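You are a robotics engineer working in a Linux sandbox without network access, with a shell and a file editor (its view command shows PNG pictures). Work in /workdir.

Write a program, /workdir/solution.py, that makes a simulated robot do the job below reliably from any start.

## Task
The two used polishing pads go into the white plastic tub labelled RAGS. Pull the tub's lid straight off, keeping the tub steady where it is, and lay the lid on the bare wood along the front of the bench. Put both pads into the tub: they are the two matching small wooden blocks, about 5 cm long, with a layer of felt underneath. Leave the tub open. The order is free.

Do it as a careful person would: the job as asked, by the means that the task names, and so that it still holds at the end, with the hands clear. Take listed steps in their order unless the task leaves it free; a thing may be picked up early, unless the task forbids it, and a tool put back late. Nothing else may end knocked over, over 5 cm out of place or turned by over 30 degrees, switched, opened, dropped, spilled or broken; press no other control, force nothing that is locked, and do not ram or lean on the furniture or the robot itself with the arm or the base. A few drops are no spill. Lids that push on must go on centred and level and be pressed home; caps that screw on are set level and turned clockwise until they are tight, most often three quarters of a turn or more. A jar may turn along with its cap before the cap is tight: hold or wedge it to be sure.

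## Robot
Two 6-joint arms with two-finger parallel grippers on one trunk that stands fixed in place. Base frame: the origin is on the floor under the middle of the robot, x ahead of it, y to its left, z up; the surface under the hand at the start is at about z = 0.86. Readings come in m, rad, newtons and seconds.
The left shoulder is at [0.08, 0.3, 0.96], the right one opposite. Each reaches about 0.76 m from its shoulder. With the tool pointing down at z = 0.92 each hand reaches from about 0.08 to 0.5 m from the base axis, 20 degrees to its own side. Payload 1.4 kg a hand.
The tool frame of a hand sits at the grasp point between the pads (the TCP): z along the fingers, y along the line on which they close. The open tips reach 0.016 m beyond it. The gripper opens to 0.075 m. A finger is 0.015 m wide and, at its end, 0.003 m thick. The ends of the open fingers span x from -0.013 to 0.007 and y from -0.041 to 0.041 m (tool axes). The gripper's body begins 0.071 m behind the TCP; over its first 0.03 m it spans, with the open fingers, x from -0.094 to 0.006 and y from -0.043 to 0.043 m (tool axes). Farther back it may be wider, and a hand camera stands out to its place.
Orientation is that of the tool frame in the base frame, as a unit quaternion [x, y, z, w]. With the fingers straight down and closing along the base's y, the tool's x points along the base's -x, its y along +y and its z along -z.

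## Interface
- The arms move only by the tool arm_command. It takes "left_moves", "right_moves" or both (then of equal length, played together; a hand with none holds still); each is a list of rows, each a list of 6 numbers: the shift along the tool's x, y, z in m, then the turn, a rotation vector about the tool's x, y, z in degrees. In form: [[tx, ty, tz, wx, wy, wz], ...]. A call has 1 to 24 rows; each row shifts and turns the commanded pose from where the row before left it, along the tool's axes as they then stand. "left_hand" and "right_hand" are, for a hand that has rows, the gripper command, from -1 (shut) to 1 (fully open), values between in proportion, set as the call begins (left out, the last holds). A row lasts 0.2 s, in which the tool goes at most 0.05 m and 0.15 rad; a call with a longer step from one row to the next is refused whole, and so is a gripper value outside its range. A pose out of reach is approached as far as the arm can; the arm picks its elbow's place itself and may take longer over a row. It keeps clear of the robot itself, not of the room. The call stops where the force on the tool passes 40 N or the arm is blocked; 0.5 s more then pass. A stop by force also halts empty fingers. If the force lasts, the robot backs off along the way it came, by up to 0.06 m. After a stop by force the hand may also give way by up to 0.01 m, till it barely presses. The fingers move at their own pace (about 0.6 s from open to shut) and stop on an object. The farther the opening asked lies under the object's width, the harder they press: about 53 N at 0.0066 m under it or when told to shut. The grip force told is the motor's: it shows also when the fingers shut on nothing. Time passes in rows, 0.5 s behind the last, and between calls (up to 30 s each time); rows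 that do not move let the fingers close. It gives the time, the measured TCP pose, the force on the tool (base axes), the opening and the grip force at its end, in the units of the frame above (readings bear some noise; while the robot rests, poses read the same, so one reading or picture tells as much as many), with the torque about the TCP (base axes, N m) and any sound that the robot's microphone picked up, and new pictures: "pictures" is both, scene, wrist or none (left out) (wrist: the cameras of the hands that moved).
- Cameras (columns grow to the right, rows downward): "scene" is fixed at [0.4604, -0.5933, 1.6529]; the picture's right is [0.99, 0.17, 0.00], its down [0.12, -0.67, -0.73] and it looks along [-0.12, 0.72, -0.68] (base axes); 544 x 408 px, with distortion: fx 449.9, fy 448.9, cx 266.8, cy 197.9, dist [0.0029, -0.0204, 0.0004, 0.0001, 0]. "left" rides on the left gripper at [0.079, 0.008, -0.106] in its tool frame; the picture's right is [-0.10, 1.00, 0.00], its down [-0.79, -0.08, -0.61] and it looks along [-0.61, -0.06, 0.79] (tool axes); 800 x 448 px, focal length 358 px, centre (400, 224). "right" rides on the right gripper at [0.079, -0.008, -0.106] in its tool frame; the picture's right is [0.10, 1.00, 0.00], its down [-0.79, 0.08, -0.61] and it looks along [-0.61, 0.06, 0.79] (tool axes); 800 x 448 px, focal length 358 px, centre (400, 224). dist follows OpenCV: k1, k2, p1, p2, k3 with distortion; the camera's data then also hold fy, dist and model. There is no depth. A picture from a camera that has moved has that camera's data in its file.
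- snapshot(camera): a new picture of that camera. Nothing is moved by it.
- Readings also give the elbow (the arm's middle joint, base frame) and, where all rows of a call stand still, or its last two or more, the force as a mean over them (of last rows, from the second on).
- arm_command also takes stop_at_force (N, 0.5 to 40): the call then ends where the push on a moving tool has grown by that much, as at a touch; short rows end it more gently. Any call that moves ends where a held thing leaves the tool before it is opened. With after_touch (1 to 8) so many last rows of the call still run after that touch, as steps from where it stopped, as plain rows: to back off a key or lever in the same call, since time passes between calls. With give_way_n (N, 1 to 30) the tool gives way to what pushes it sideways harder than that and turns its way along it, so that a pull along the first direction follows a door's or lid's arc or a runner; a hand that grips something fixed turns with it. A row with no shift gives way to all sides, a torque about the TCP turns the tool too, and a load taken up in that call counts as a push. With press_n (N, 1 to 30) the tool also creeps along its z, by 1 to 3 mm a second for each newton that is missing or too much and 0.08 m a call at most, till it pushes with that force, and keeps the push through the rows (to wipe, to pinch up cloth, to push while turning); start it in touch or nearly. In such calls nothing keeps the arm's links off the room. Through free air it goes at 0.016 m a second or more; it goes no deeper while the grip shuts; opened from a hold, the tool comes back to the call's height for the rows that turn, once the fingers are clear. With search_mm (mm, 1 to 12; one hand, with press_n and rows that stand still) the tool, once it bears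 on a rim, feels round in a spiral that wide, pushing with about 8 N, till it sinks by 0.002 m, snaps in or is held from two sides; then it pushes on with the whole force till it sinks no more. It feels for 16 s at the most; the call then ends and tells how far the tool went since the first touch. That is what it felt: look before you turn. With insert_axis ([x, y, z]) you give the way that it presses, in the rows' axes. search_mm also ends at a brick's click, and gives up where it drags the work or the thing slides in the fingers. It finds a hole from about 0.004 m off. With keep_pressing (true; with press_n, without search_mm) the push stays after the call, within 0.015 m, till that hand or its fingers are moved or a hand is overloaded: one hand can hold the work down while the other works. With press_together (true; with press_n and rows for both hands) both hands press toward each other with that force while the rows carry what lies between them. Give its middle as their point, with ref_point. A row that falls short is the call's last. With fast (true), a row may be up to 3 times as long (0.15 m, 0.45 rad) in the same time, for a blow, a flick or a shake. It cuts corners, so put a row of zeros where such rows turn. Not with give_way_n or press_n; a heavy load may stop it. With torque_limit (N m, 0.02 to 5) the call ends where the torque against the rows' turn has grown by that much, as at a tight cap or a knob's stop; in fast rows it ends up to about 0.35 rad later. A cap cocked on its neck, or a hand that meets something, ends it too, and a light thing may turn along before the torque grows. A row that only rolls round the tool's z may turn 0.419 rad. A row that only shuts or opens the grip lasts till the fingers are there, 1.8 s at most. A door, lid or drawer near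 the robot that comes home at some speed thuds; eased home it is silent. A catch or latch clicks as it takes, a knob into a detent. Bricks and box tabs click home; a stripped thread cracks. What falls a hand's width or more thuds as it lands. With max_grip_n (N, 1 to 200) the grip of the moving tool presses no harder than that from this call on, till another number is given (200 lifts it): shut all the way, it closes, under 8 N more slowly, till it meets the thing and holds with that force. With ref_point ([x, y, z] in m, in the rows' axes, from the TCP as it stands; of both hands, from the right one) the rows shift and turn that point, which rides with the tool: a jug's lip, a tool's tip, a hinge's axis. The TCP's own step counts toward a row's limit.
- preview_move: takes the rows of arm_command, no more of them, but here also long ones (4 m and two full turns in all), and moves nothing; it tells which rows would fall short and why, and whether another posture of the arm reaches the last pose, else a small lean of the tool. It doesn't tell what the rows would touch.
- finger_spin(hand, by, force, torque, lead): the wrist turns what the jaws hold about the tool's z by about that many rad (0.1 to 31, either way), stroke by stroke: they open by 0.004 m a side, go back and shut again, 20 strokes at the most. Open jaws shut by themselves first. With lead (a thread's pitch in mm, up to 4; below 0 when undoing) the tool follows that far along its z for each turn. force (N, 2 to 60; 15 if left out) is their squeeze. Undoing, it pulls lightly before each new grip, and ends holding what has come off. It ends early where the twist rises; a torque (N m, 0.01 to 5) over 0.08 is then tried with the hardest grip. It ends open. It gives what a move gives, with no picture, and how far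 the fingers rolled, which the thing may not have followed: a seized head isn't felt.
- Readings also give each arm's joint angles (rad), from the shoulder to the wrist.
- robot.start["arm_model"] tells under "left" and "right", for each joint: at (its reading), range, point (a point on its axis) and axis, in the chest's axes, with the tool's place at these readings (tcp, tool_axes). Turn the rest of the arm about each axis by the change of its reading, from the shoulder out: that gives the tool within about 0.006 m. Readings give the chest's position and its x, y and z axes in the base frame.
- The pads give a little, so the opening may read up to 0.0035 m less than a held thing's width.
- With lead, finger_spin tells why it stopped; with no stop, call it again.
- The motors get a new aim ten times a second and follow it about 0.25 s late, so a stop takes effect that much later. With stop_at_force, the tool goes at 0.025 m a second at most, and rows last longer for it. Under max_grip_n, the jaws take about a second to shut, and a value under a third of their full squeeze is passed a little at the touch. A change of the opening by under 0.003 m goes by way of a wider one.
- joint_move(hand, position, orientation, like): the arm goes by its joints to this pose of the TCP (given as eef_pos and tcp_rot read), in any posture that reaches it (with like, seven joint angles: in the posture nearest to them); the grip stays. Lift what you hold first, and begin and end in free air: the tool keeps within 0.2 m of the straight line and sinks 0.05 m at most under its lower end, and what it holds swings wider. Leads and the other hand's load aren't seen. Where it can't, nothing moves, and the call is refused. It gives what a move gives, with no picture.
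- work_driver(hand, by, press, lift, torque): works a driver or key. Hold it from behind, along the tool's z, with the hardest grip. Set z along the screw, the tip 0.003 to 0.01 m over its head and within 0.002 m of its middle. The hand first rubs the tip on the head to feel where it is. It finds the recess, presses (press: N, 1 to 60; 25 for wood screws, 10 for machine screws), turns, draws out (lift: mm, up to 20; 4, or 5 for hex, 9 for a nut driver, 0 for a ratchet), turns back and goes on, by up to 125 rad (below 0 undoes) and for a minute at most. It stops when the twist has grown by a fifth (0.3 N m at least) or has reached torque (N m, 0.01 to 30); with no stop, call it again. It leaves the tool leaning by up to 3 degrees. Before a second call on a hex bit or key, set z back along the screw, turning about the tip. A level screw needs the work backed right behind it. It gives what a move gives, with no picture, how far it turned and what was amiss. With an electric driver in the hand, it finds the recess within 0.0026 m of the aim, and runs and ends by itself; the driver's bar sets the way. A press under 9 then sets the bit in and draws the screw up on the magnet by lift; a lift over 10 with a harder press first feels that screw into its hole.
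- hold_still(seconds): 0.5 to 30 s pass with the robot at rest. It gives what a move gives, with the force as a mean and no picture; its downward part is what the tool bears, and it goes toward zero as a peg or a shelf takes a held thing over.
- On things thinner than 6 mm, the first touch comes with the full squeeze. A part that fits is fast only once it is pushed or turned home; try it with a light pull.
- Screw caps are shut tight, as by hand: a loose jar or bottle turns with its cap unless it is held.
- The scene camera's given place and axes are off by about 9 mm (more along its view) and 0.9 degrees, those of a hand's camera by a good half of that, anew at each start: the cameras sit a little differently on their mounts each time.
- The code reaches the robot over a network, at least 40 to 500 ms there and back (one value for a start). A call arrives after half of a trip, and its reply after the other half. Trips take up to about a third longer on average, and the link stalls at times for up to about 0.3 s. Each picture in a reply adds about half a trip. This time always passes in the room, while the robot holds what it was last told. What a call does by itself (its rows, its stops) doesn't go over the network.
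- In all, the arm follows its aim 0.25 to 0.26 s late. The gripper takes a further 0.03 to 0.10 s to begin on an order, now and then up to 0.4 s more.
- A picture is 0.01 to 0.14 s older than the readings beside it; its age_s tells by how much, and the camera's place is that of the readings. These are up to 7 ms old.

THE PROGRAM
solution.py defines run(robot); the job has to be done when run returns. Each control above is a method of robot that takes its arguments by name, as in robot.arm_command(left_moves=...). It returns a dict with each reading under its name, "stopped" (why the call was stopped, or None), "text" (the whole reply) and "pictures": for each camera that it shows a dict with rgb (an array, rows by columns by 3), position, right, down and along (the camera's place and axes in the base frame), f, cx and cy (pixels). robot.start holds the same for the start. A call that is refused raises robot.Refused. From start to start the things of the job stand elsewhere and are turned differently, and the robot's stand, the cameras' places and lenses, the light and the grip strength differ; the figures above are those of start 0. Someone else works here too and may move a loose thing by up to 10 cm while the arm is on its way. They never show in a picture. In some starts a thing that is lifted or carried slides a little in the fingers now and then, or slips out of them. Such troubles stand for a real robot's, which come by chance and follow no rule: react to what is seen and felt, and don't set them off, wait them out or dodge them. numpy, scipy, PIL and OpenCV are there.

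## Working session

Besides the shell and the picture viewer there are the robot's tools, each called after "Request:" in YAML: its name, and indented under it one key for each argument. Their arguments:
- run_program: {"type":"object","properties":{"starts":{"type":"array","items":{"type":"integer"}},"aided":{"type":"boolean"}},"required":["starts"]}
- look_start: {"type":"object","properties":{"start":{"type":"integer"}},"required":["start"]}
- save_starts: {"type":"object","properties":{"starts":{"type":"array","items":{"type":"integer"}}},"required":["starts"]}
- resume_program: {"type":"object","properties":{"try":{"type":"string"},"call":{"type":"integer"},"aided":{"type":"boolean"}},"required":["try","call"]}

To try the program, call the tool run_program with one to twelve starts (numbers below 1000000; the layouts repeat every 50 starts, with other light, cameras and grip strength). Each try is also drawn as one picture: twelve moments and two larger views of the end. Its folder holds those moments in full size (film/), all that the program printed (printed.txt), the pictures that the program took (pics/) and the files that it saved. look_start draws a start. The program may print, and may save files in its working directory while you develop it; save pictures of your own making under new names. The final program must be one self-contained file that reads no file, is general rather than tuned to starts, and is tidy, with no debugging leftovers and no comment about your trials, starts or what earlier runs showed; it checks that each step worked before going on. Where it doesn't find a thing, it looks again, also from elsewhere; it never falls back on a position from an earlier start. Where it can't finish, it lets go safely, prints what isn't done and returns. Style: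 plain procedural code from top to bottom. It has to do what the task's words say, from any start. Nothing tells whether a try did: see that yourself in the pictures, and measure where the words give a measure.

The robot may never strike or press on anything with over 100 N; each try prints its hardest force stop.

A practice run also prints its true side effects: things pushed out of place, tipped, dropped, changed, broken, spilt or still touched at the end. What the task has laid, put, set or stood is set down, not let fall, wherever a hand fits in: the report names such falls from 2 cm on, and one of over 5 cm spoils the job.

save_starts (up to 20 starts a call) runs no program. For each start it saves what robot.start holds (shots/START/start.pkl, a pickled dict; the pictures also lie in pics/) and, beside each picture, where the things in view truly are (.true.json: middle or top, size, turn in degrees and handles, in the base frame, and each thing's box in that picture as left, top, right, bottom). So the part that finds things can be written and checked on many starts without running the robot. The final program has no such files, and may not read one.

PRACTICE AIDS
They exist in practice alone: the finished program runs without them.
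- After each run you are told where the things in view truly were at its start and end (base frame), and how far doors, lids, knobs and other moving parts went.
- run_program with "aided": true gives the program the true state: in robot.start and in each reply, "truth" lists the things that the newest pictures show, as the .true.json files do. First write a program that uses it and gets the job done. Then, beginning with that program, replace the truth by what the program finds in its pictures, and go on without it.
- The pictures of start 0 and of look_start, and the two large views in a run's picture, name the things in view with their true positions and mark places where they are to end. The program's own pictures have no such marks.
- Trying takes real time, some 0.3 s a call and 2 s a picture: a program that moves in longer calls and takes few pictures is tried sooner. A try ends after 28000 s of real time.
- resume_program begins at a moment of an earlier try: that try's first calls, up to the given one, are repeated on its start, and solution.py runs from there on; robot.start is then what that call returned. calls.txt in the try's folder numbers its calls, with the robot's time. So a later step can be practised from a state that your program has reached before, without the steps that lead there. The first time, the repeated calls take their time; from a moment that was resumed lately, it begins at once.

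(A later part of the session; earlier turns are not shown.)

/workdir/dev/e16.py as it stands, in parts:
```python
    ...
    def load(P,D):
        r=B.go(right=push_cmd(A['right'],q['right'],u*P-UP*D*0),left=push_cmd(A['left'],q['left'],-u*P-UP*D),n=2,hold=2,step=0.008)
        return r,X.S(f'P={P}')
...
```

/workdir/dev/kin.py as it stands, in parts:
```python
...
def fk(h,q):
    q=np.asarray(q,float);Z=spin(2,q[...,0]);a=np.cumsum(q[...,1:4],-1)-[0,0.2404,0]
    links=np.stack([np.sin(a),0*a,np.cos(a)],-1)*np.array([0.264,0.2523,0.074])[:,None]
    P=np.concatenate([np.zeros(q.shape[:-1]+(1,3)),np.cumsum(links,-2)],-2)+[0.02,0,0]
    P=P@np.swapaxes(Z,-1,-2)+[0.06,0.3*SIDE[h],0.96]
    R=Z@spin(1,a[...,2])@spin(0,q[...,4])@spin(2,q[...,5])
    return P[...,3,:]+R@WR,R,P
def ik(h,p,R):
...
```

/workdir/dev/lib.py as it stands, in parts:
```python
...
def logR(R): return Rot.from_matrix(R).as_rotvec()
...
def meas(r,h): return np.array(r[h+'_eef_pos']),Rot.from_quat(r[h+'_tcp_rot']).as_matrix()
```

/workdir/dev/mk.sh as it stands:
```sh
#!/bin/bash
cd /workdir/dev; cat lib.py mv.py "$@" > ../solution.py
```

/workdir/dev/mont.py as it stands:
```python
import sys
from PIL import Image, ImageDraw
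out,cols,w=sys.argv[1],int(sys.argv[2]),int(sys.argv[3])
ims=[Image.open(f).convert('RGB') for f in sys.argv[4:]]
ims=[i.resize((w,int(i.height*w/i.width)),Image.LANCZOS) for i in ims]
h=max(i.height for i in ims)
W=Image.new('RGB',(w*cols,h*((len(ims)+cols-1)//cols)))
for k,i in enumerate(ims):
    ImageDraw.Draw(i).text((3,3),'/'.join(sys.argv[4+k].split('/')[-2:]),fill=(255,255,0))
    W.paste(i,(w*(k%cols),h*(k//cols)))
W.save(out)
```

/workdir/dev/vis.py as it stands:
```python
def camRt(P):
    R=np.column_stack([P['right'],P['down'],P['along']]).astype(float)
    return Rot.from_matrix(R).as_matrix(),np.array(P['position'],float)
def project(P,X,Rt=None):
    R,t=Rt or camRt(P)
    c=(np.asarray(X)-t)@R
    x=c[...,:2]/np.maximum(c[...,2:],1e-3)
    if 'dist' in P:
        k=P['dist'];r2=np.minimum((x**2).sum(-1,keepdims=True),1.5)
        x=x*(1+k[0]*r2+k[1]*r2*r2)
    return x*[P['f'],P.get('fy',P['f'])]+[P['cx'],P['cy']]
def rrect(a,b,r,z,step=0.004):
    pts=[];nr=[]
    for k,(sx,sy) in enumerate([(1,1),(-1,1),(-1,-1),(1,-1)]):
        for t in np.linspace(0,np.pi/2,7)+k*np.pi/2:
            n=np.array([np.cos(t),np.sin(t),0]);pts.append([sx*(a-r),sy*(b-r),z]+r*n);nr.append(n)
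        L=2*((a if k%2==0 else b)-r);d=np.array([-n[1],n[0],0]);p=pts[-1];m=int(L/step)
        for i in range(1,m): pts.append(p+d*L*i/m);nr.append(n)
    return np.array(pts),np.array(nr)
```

Request:
resume_program:
  try: "023_start0"
  call: 80
  aided: true

```text
start 0: the program ran to its end; ended at 134 s after 25 calls; force stops 0; side effects: none; picture: runs/024_start0/film.png
truly, at the start (base frame, m): white tub middle [0.524, 0.17, 0.935], turned -88.0 degrees; felt oil pad middle [0.523, -0.16, 0.874], turned 135.0 degrees; felt wax pad middle [0.426, -0.061, 0.874], turned 110.0 degrees; white tub lid middle [0.524, 0.17, 1.014], turned -88.0 degrees; oil dish middle [0.695, 0.23, 0.874], turned -90.0 degrees; sanding block middle [0.715, 0.32, 0.878], turned -2.0 degrees; guitar bridge middle [0.695, -0.165, 0.869], turned -10.0 degrees; green buffing compound bar middle [0.753, -0.218, 0.871], turned -84.0 degrees; bone nut blank middle [0.735, 0.145, 0.866], turned -82.0 degrees; steel screw dish middle [0.695, -0.065, 0.872], turned -90.0 degrees; practice fingerboard middle [0.745, 0.515, 0.875], turned -90.0 degrees; D tuning key middle [0.799, 0.215, 0.905], turned to -0.0 degrees (shut 0.0, open 360.0); A tuning key middle [0.799, 0.18, 0.914], turned to -0.0 degrees (shut 0.0, open 360.0); fret hammer middle [0.775, 0.425, 0.87], turned 0.0 degrees; low E tuning key middle [0.799, 0.145, 0.922], turned to -0.0 degrees (shut 0.0, open 360.0); old toothbrush middle [0.765, -0.07, 0.871], turned -88.0 degrees
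truly, at the end (base frame, m): white tub middle [0.539, 0.149, 0.935], turned -96.0 degrees; bench front strip top [0.505, -0.6, 0.86], turned -90.0 degrees; felt oil pad middle [0.523, -0.16, 0.874], turned 135.0 degrees; white tub lid middle [0.501, -0.427, 0.863], turned 179.0 degrees; oil dish middle [0.695, 0.23, 0.874], turned -90.0 degrees; bone nut blank middle [0.735, 0.145, 0.866], turned -82.0 degrees; sanding block middle [0.715, 0.32, 0.878], turned -2.0 degrees; low E tuning key middle [0.799, 0.145, 0.922], turned to -0.0 degrees (shut 0.0, open 360.0); A tuning key middle [0.799, 0.18, 0.914], turned to -0.0 degrees (shut 0.0, open 360.0); D tuning key middle [0.799, 0.215, 0.905], turned to -0.0 degrees (shut 0.0, open 360.0); steel screw dish middle [0.695, -0.065, 0.872], turned -90.0 degrees; guitar bridge middle [0.695, -0.165, 0.869], turned -10.0 degrees; pickup selector switch middle [0.75, -0.334, 0.967], turned to -0.0 degrees (shut -22.0, open 22.0); old toothbrush middle [0.765, -0.07, 0.871], turned -88.0 degrees; cork neck rest middle [0.849, 0.025, 0.905], turned -90.0 degrees; high E tuning key middle [0.899, 0.145, 0.922], turned to 0.0 degrees (shut 0.0, open 360.0)
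truly, parts that move: D tuning key turns from 0 (shut) to 360 (open) degrees: -0 at the start, -0 to -0 on the way, -0 at the end; A tuning key turns from 0 (shut) to 360 (open) degrees: -0 at the start, -0 to -0 on the way, -0 at the end; low E tuning key turns from 0 (shut) to 360 (open) degrees: -0 at the start, -0 to -0 on the way, -0 at the end; bass thumbwheel turns from 0 (shut) to 360 (open) degrees: 0 at the start, 0 to 0 on the way, 0 at the end; pickup selector switch turns from -22 (shut) to 22 (open) degrees: -0 at the start, -0 to -0 on the way, -0 at the end; high E tuning key turns from 0 (shut) to 360 (open) degrees: 0 at the start, 0 to 0 on the way, 0 at the end; B tuning key turns from 0 (shut) to 360 (open) degrees: 0 at the start, 0 to 0 on the way, 0 at the end; G tuning key turns from 0 (shut) to 360 (open) degrees: 0 at the start, 0 to 0 on the way, 0 at the end
at [([0.539, 0.149, 0.935], 0), ([0.523, -0.16, 0.874], 0), ([0.426, -0.061, 0.874], 0)] [0.4259, -0.0581, 0.8921] 0.0749 None
shut [([0.539, 0.149, 0.935], 0), ([0.523, -0.16, 0.874], 0), ([0.427, -0.062, 0.874], 0)] [0.4266, -0.059, 0.8924] 0.0314 None
up [([0.539, 0.149, 0.935], 0), ([0.523, -0.16, 0.874], 0), ([0.389, -0.07, 1.047], 21)] [0.3865, -0.0611, 1.0633] 0.0314 None
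(array([-0.2271,  0.4201,  1.0608,  0.9734,  0.1339,  0.1612]), np.float64(0.5625926182445753))
over [([0.539, 0.149, 0.935], 0), ([0.523, -0.16, 0.874], 0), ([0.529, 0.17, 1.056], 13)] [0.5268, 0.1748, 1.0703] 0.0314 None
in [([0.539, 0.149, 0.935], 0), ([0.523, -0.16, 0.874], 0), ([0.531, 0.17, 0.997], 12)] [0.5286, 0.1743, 1.0125] 0.0314 None
let go [([0.539, 0.149, 0.935], 0), ([0.523, -0.16, 0.874], 0), ([0.539, 0.164, 0.89], 90)] [0.5278, 0.174, 1.0121] 0.0371 thud
```

```bash
cd /workdir; python3 - <<'E'
import pickle
for f in ['pad1','tub','sc']:
    d=pickle.load(open(f'runs/023_start0/{f}.pkl','rb'));print(f,[(t['centre'],t['yaw']) for t in d['truth'] if t['name']=='white tub'])
E
python3 dev/mont.py m.png 3 640 runs/024_start0/{a,b,c,d,e,f,g,h}.png
```

```text
pad1 [([0.529, 0.176, 0.935], -89.0)]
tub [([0.529, 0.176, 0.935], -89.0)]
sc [([0.529, 0.176, 0.935], -89.0)]
```

View /workdir/m.png

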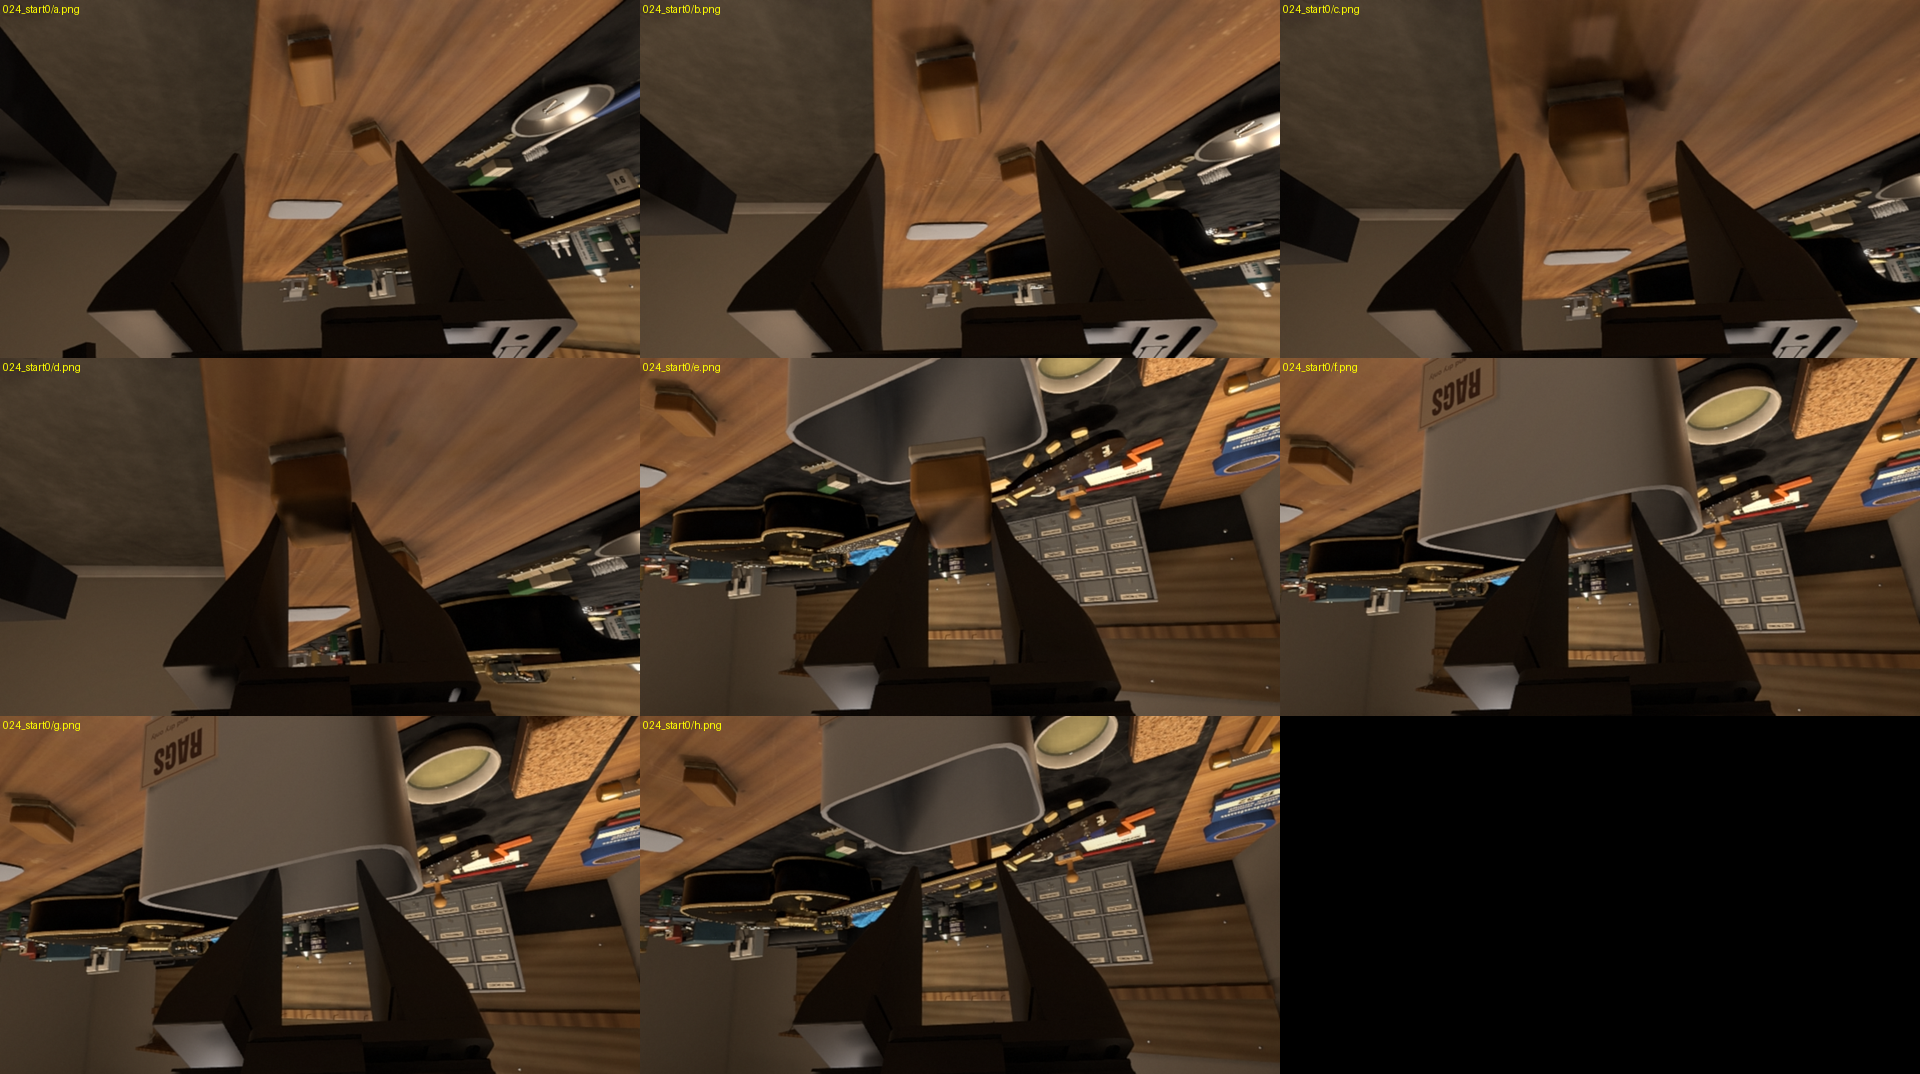

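```bash
cd /workdir; python3 - <<'E'
import json,pickle,glob,numpy as np
from PIL import Image
for f in glob.glob('runs/024_start0/*.pkl'):
    for t in pickle.load(open(f,'rb'))['truth']:
        if 'strip' in t['name']: print(t);break
    else: continue
    break
T=[]
for s in range(30):
    im=Image.fromarray(pickle.load(open(f'shots/{s}/start.pkl','rb'))['pictures']['scene']['rgb'])
    for t in json.load(open(f'shots/{s}/pics/000_scene.true.json'))['things']:
        if 'felt' in t['name']:
            b=t['box'];c=((b[0]+b[2])//2,(b[1]+b[3])//2)
            T.append(im.crop((c[0]-30,c[1]-30,c[0]+30,c[1]+30)).resize((180,180),Image.BICUBIC))
W=Image.new('RGB',(1800,180*6))
for k,i in enumerate(T): W.paste(i,(180*(k%10),180*(k//10)))
W.save('m.png');print(len(T))
E
```

```text
{'name': 'bench front strip', 'top': [0.505, -0.6, 0.86], 'size': [2.3, 0.24], 'yaw': -90.0}
60
```

View /workdir/m.png

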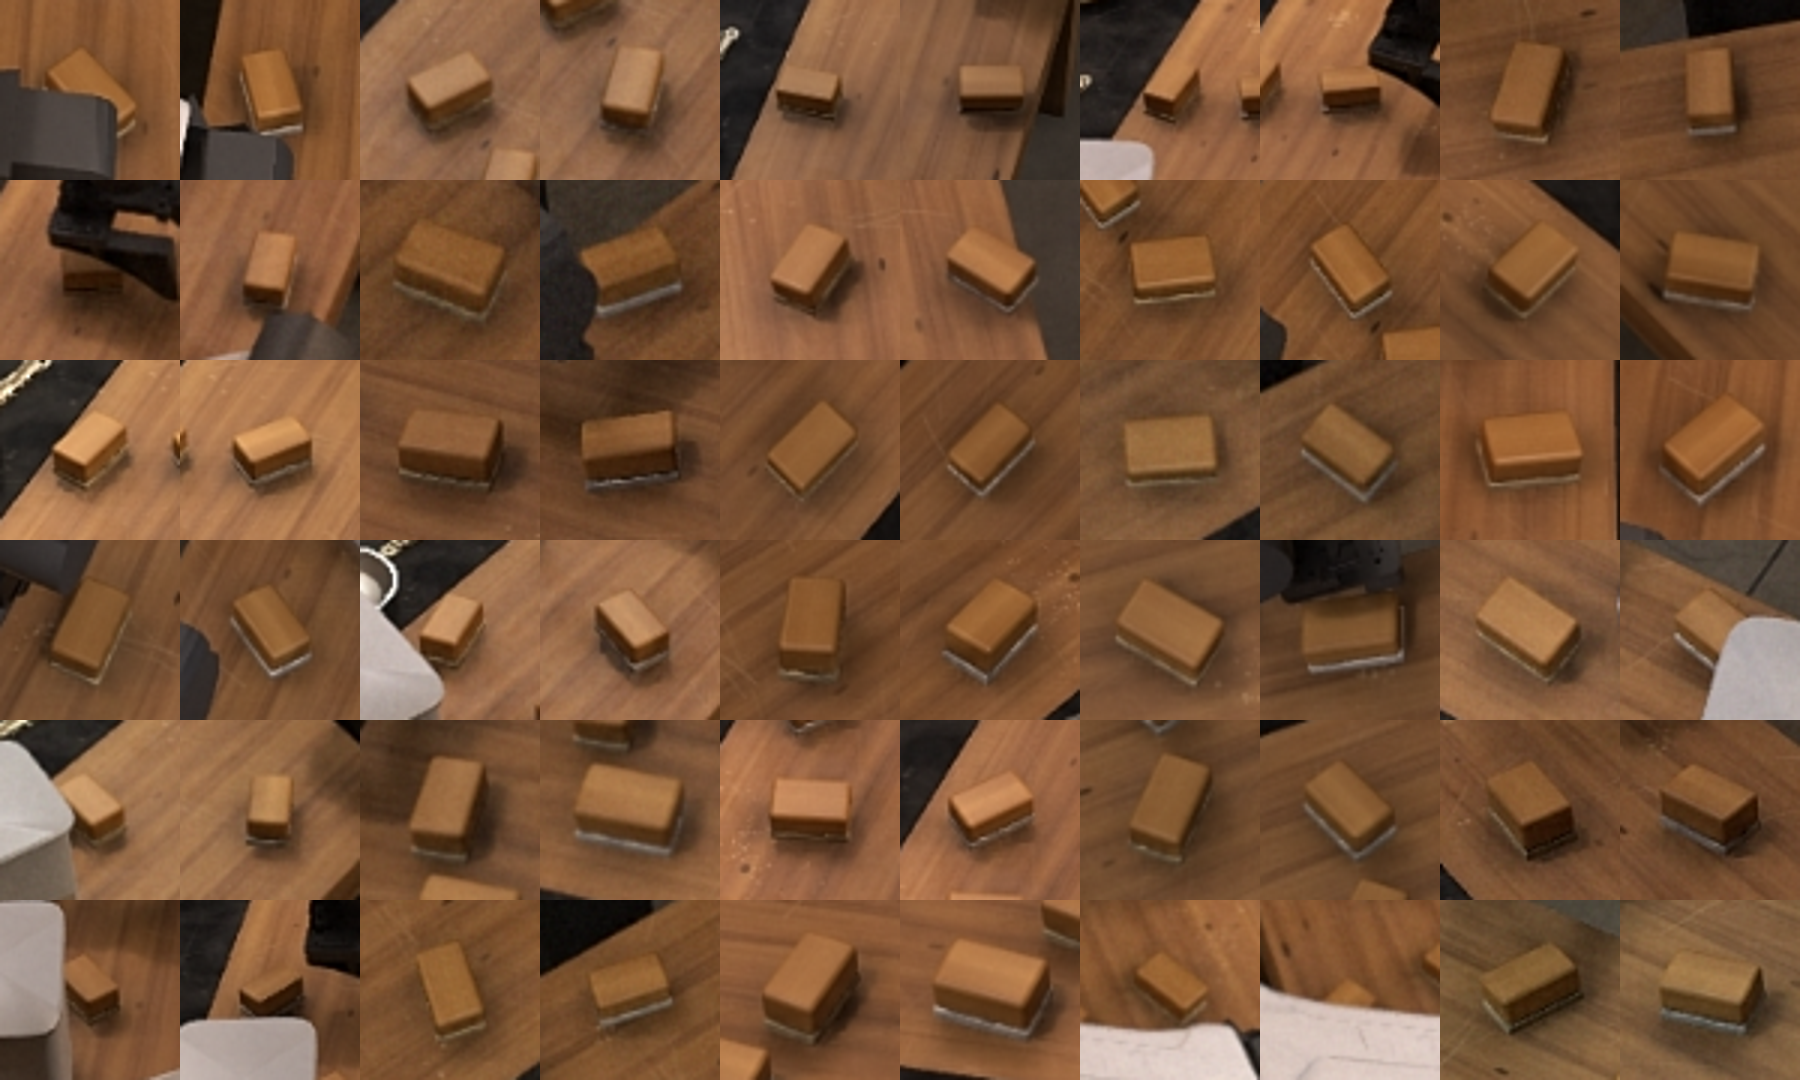

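```bash
cd /workdir; python3 - <<'E'
import json,pickle,glob,numpy as np,cv2
from PIL import Image
ims=[pickle.load(open(f'shots/{s}/start.pkl','rb'))['pictures']['scene']['rgb'] for s in (1,2,3,6,10,11,13,22,24)]
ims+=[cv2.resize(np.array(Image.open(f'runs/024_start0/{n}.png')),(544,408)) for n in 'ace']
T=[]
for im in ims:
    f=cv2.GaussianBlur(im.astype(np.float32),(0,0),1.0)+4
    y=np.log(f[...,1]/f[...,2])
    T.append(cv2.applyColorMap(np.clip(y*255/1.2,0,255).astype(np.uint8),cv2.COLORMAP_TURBO)[...,::-1])
Image.fromarray(np.vstack([np.hstack(T[i:i+4]) for i in (0,4,8)])).save('m.png')
E
```

```text
(no output)
```

View /workdir/m.png

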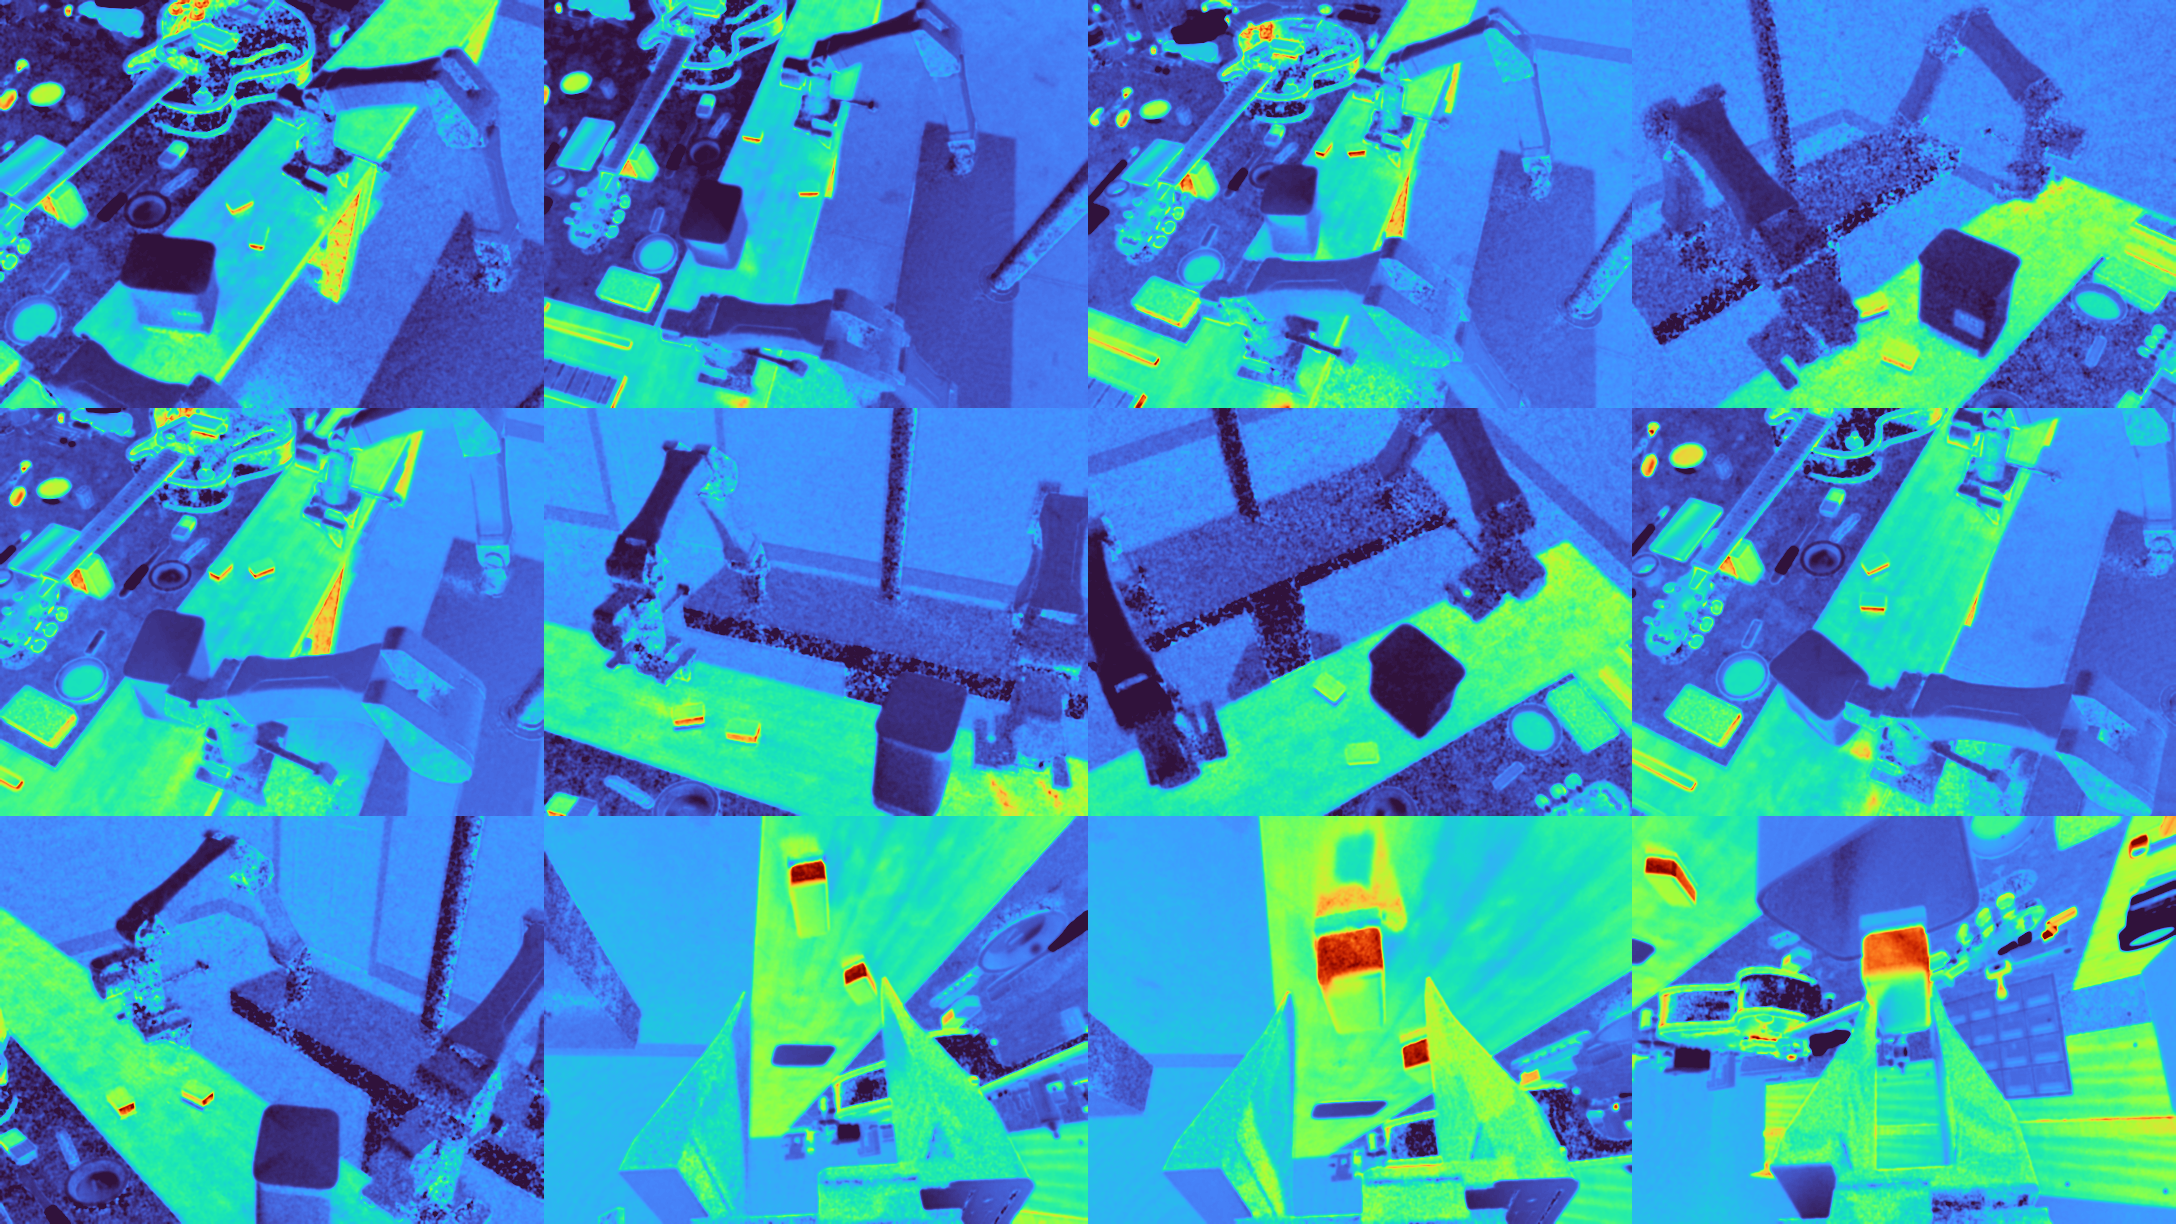

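```bash
cd /workdir/dev; cat > e21.py <<'E'
def run(robot):
    h='right';p0,R0=meas(robot.start,h);q0=ik(h,p0,R0)[0]
    out=[]
    def prev(q,n=12):
        P=[(p0,R0)]+[fk(h,q0+(q-q0)*(i+1)/n)[:2] for i in range(n)]
        rows=[np.r_[a[1].T@(b[0]-a[0]),np.degrees(logR(a[1].T@b[1]))].tolist() for a,b in zip(P,P[1:])]
        return robot.preview_move(right_moves=rows)
    for q4 in (-1.45,-1.0,-0.4,0.4,1.0,1.45):
        for b in (-1.45,-1.3,-1.1,-0.8,0):
            for c in (-1.9,-1.57,-1.0,0,1.0,1.57,1.9):
                q=np.array([0,0.6,1.8 if q4<0.5 else 1.2,q4,b,c])
                r=prev(q);out.append((q,{k:v for k,v in r.items() if k!='pictures'}))
    pickle.dump(out,open('prev.pkl','wb'))
    print(out[0][1]['text'][:600])
E
./mk.sh vis.py fit.py ex.py kin.py e21.py
```

```text
(no output)
```

Request:
run_program:
  starts: [0]
  aided: true

```text
start 0: the program ran to its end; ended at 32 s after 210 calls; force stops 0; side effects: none; picture: runs/025_start0/film.png
truly, at the start (base frame, m): white tub middle [0.524, 0.17, 0.935], turned -88.0 degrees; felt oil pad middle [0.523, -0.16, 0.874], turned 135.0 degrees; felt wax pad middle [0.426, -0.061, 0.874], turned 110.0 degrees; white tub lid middle [0.524, 0.17, 1.014], turned -88.0 degrees; oil dish middle [0.695, 0.23, 0.874], turned -90.0 degrees; sanding block middle [0.715, 0.32, 0.878], turned -2.0 degrees; guitar bridge middle [0.695, -0.165, 0.869], turned -10.0 degrees; green buffing compound bar middle [0.753, -0.218, 0.871], turned -84.0 degrees; bone nut blank middle [0.735, 0.145, 0.866], turned -82.0 degrees; steel screw dish middle [0.695, -0.065, 0.872], turned -90.0 degrees; practice fingerboard middle [0.745, 0.515, 0.875], turned -90.0 degrees; D tuning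 key middle [0.799, 0.215, 0.905], turned to -0.0 degrees (shut 0.0, open 360.0); A tuning key middle [0.799, 0.18, 0.914], turned to -0.0 degrees (shut 0.0, open 360.0); fret hammer middle [0.775, 0.425, 0.87], turned 0.0 degrees; low E tuning key middle [0.799, 0.145, 0.922], turned to -0.0 degrees (shut 0.0, open 360.0); old toothbrush middle [0.765, -0.07, 0.871], turned -88.0 degrees
truly, at the end (base frame, m): white tub middle [0.524, 0.17, 0.935], turned -88.0 degrees; felt oil pad middle [0.523, -0.16, 0.874], turned 135.0 degrees; felt wax pad middle [0.426, -0.061, 0.874], turned 110.0 degrees; white tub lid middle [0.524, 0.17, 1.014], turned -88.0 degrees; oil dish middle [0.695, 0.23, 0.874], turned -90.0 degrees; sanding block middle [0.715, 0.32, 0.878], turned -2.0 degrees; guitar bridge middle [0.695, -0.165, 0.869], turned -10.0 degrees; green buffing compound bar middle [0.753, -0.218, 0.871], turned -84.0 degrees; bone nut blank middle [0.735, 0.145, 0.866], turned -82.0 degrees; steel screw dish middle [0.695, -0.065, 0.872], turned -90.0 degrees; practice fingerboard middle [0.745, 0.515, 0.875], turned -90.0 degrees; D tuning key middle [0.799, 0.215, 0.905], turned to -0.0 degrees (shut 0.0, open 360.0); A tuning key middle [0.799, 0.18, 0.914], turned to -0.0 degrees (shut 0.0, open 360.0); fret hammer middle [0.775, 0.425, 0.87], turned 0.0 degrees; low E tuning key middle [0.799, 0.145, 0.922], turned to -0.0 degrees (shut 0.0, open 360.0); old toothbrush middle [0.765, -0.07, 0.871], turned -88.0 degrees
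truly, parts that move: D tuning key turns from 0 (shut) to 360 (open) degrees: -0 at the start, -0 to -0 on the way, -0 at the end; A tuning key turns from 0 (shut) to 360 (open) degrees: -0 at the start, -0 to -0 on the way, -0 at the end; low E tuning key turns from 0 (shut) to 360 (open) degrees: -0 at the start, -0 to -0 on the way, -0 at the end
every row is in reach
```

```bash
cd /workdir; python3 - <<'E'
import pickle,collections
o=pickle.load(open('runs/025_start0/prev.pkl','rb'))
print(o[0][1].keys())
c=collections.Counter(r['text'][:60] for q,r in o);print(c.most_common(6))
common=c.most_common(1)[0][0]
k=0
for q,r in o:
    if r['text'][:60]!=common and k<40: print(q[3:],r['text'][:170].replace('\n',' | '));k+=1
E
```

```text
dict_keys(['stopped', 'text', 'every row is in reach', 'truth'])
[('every row is in reach', 210)]
```

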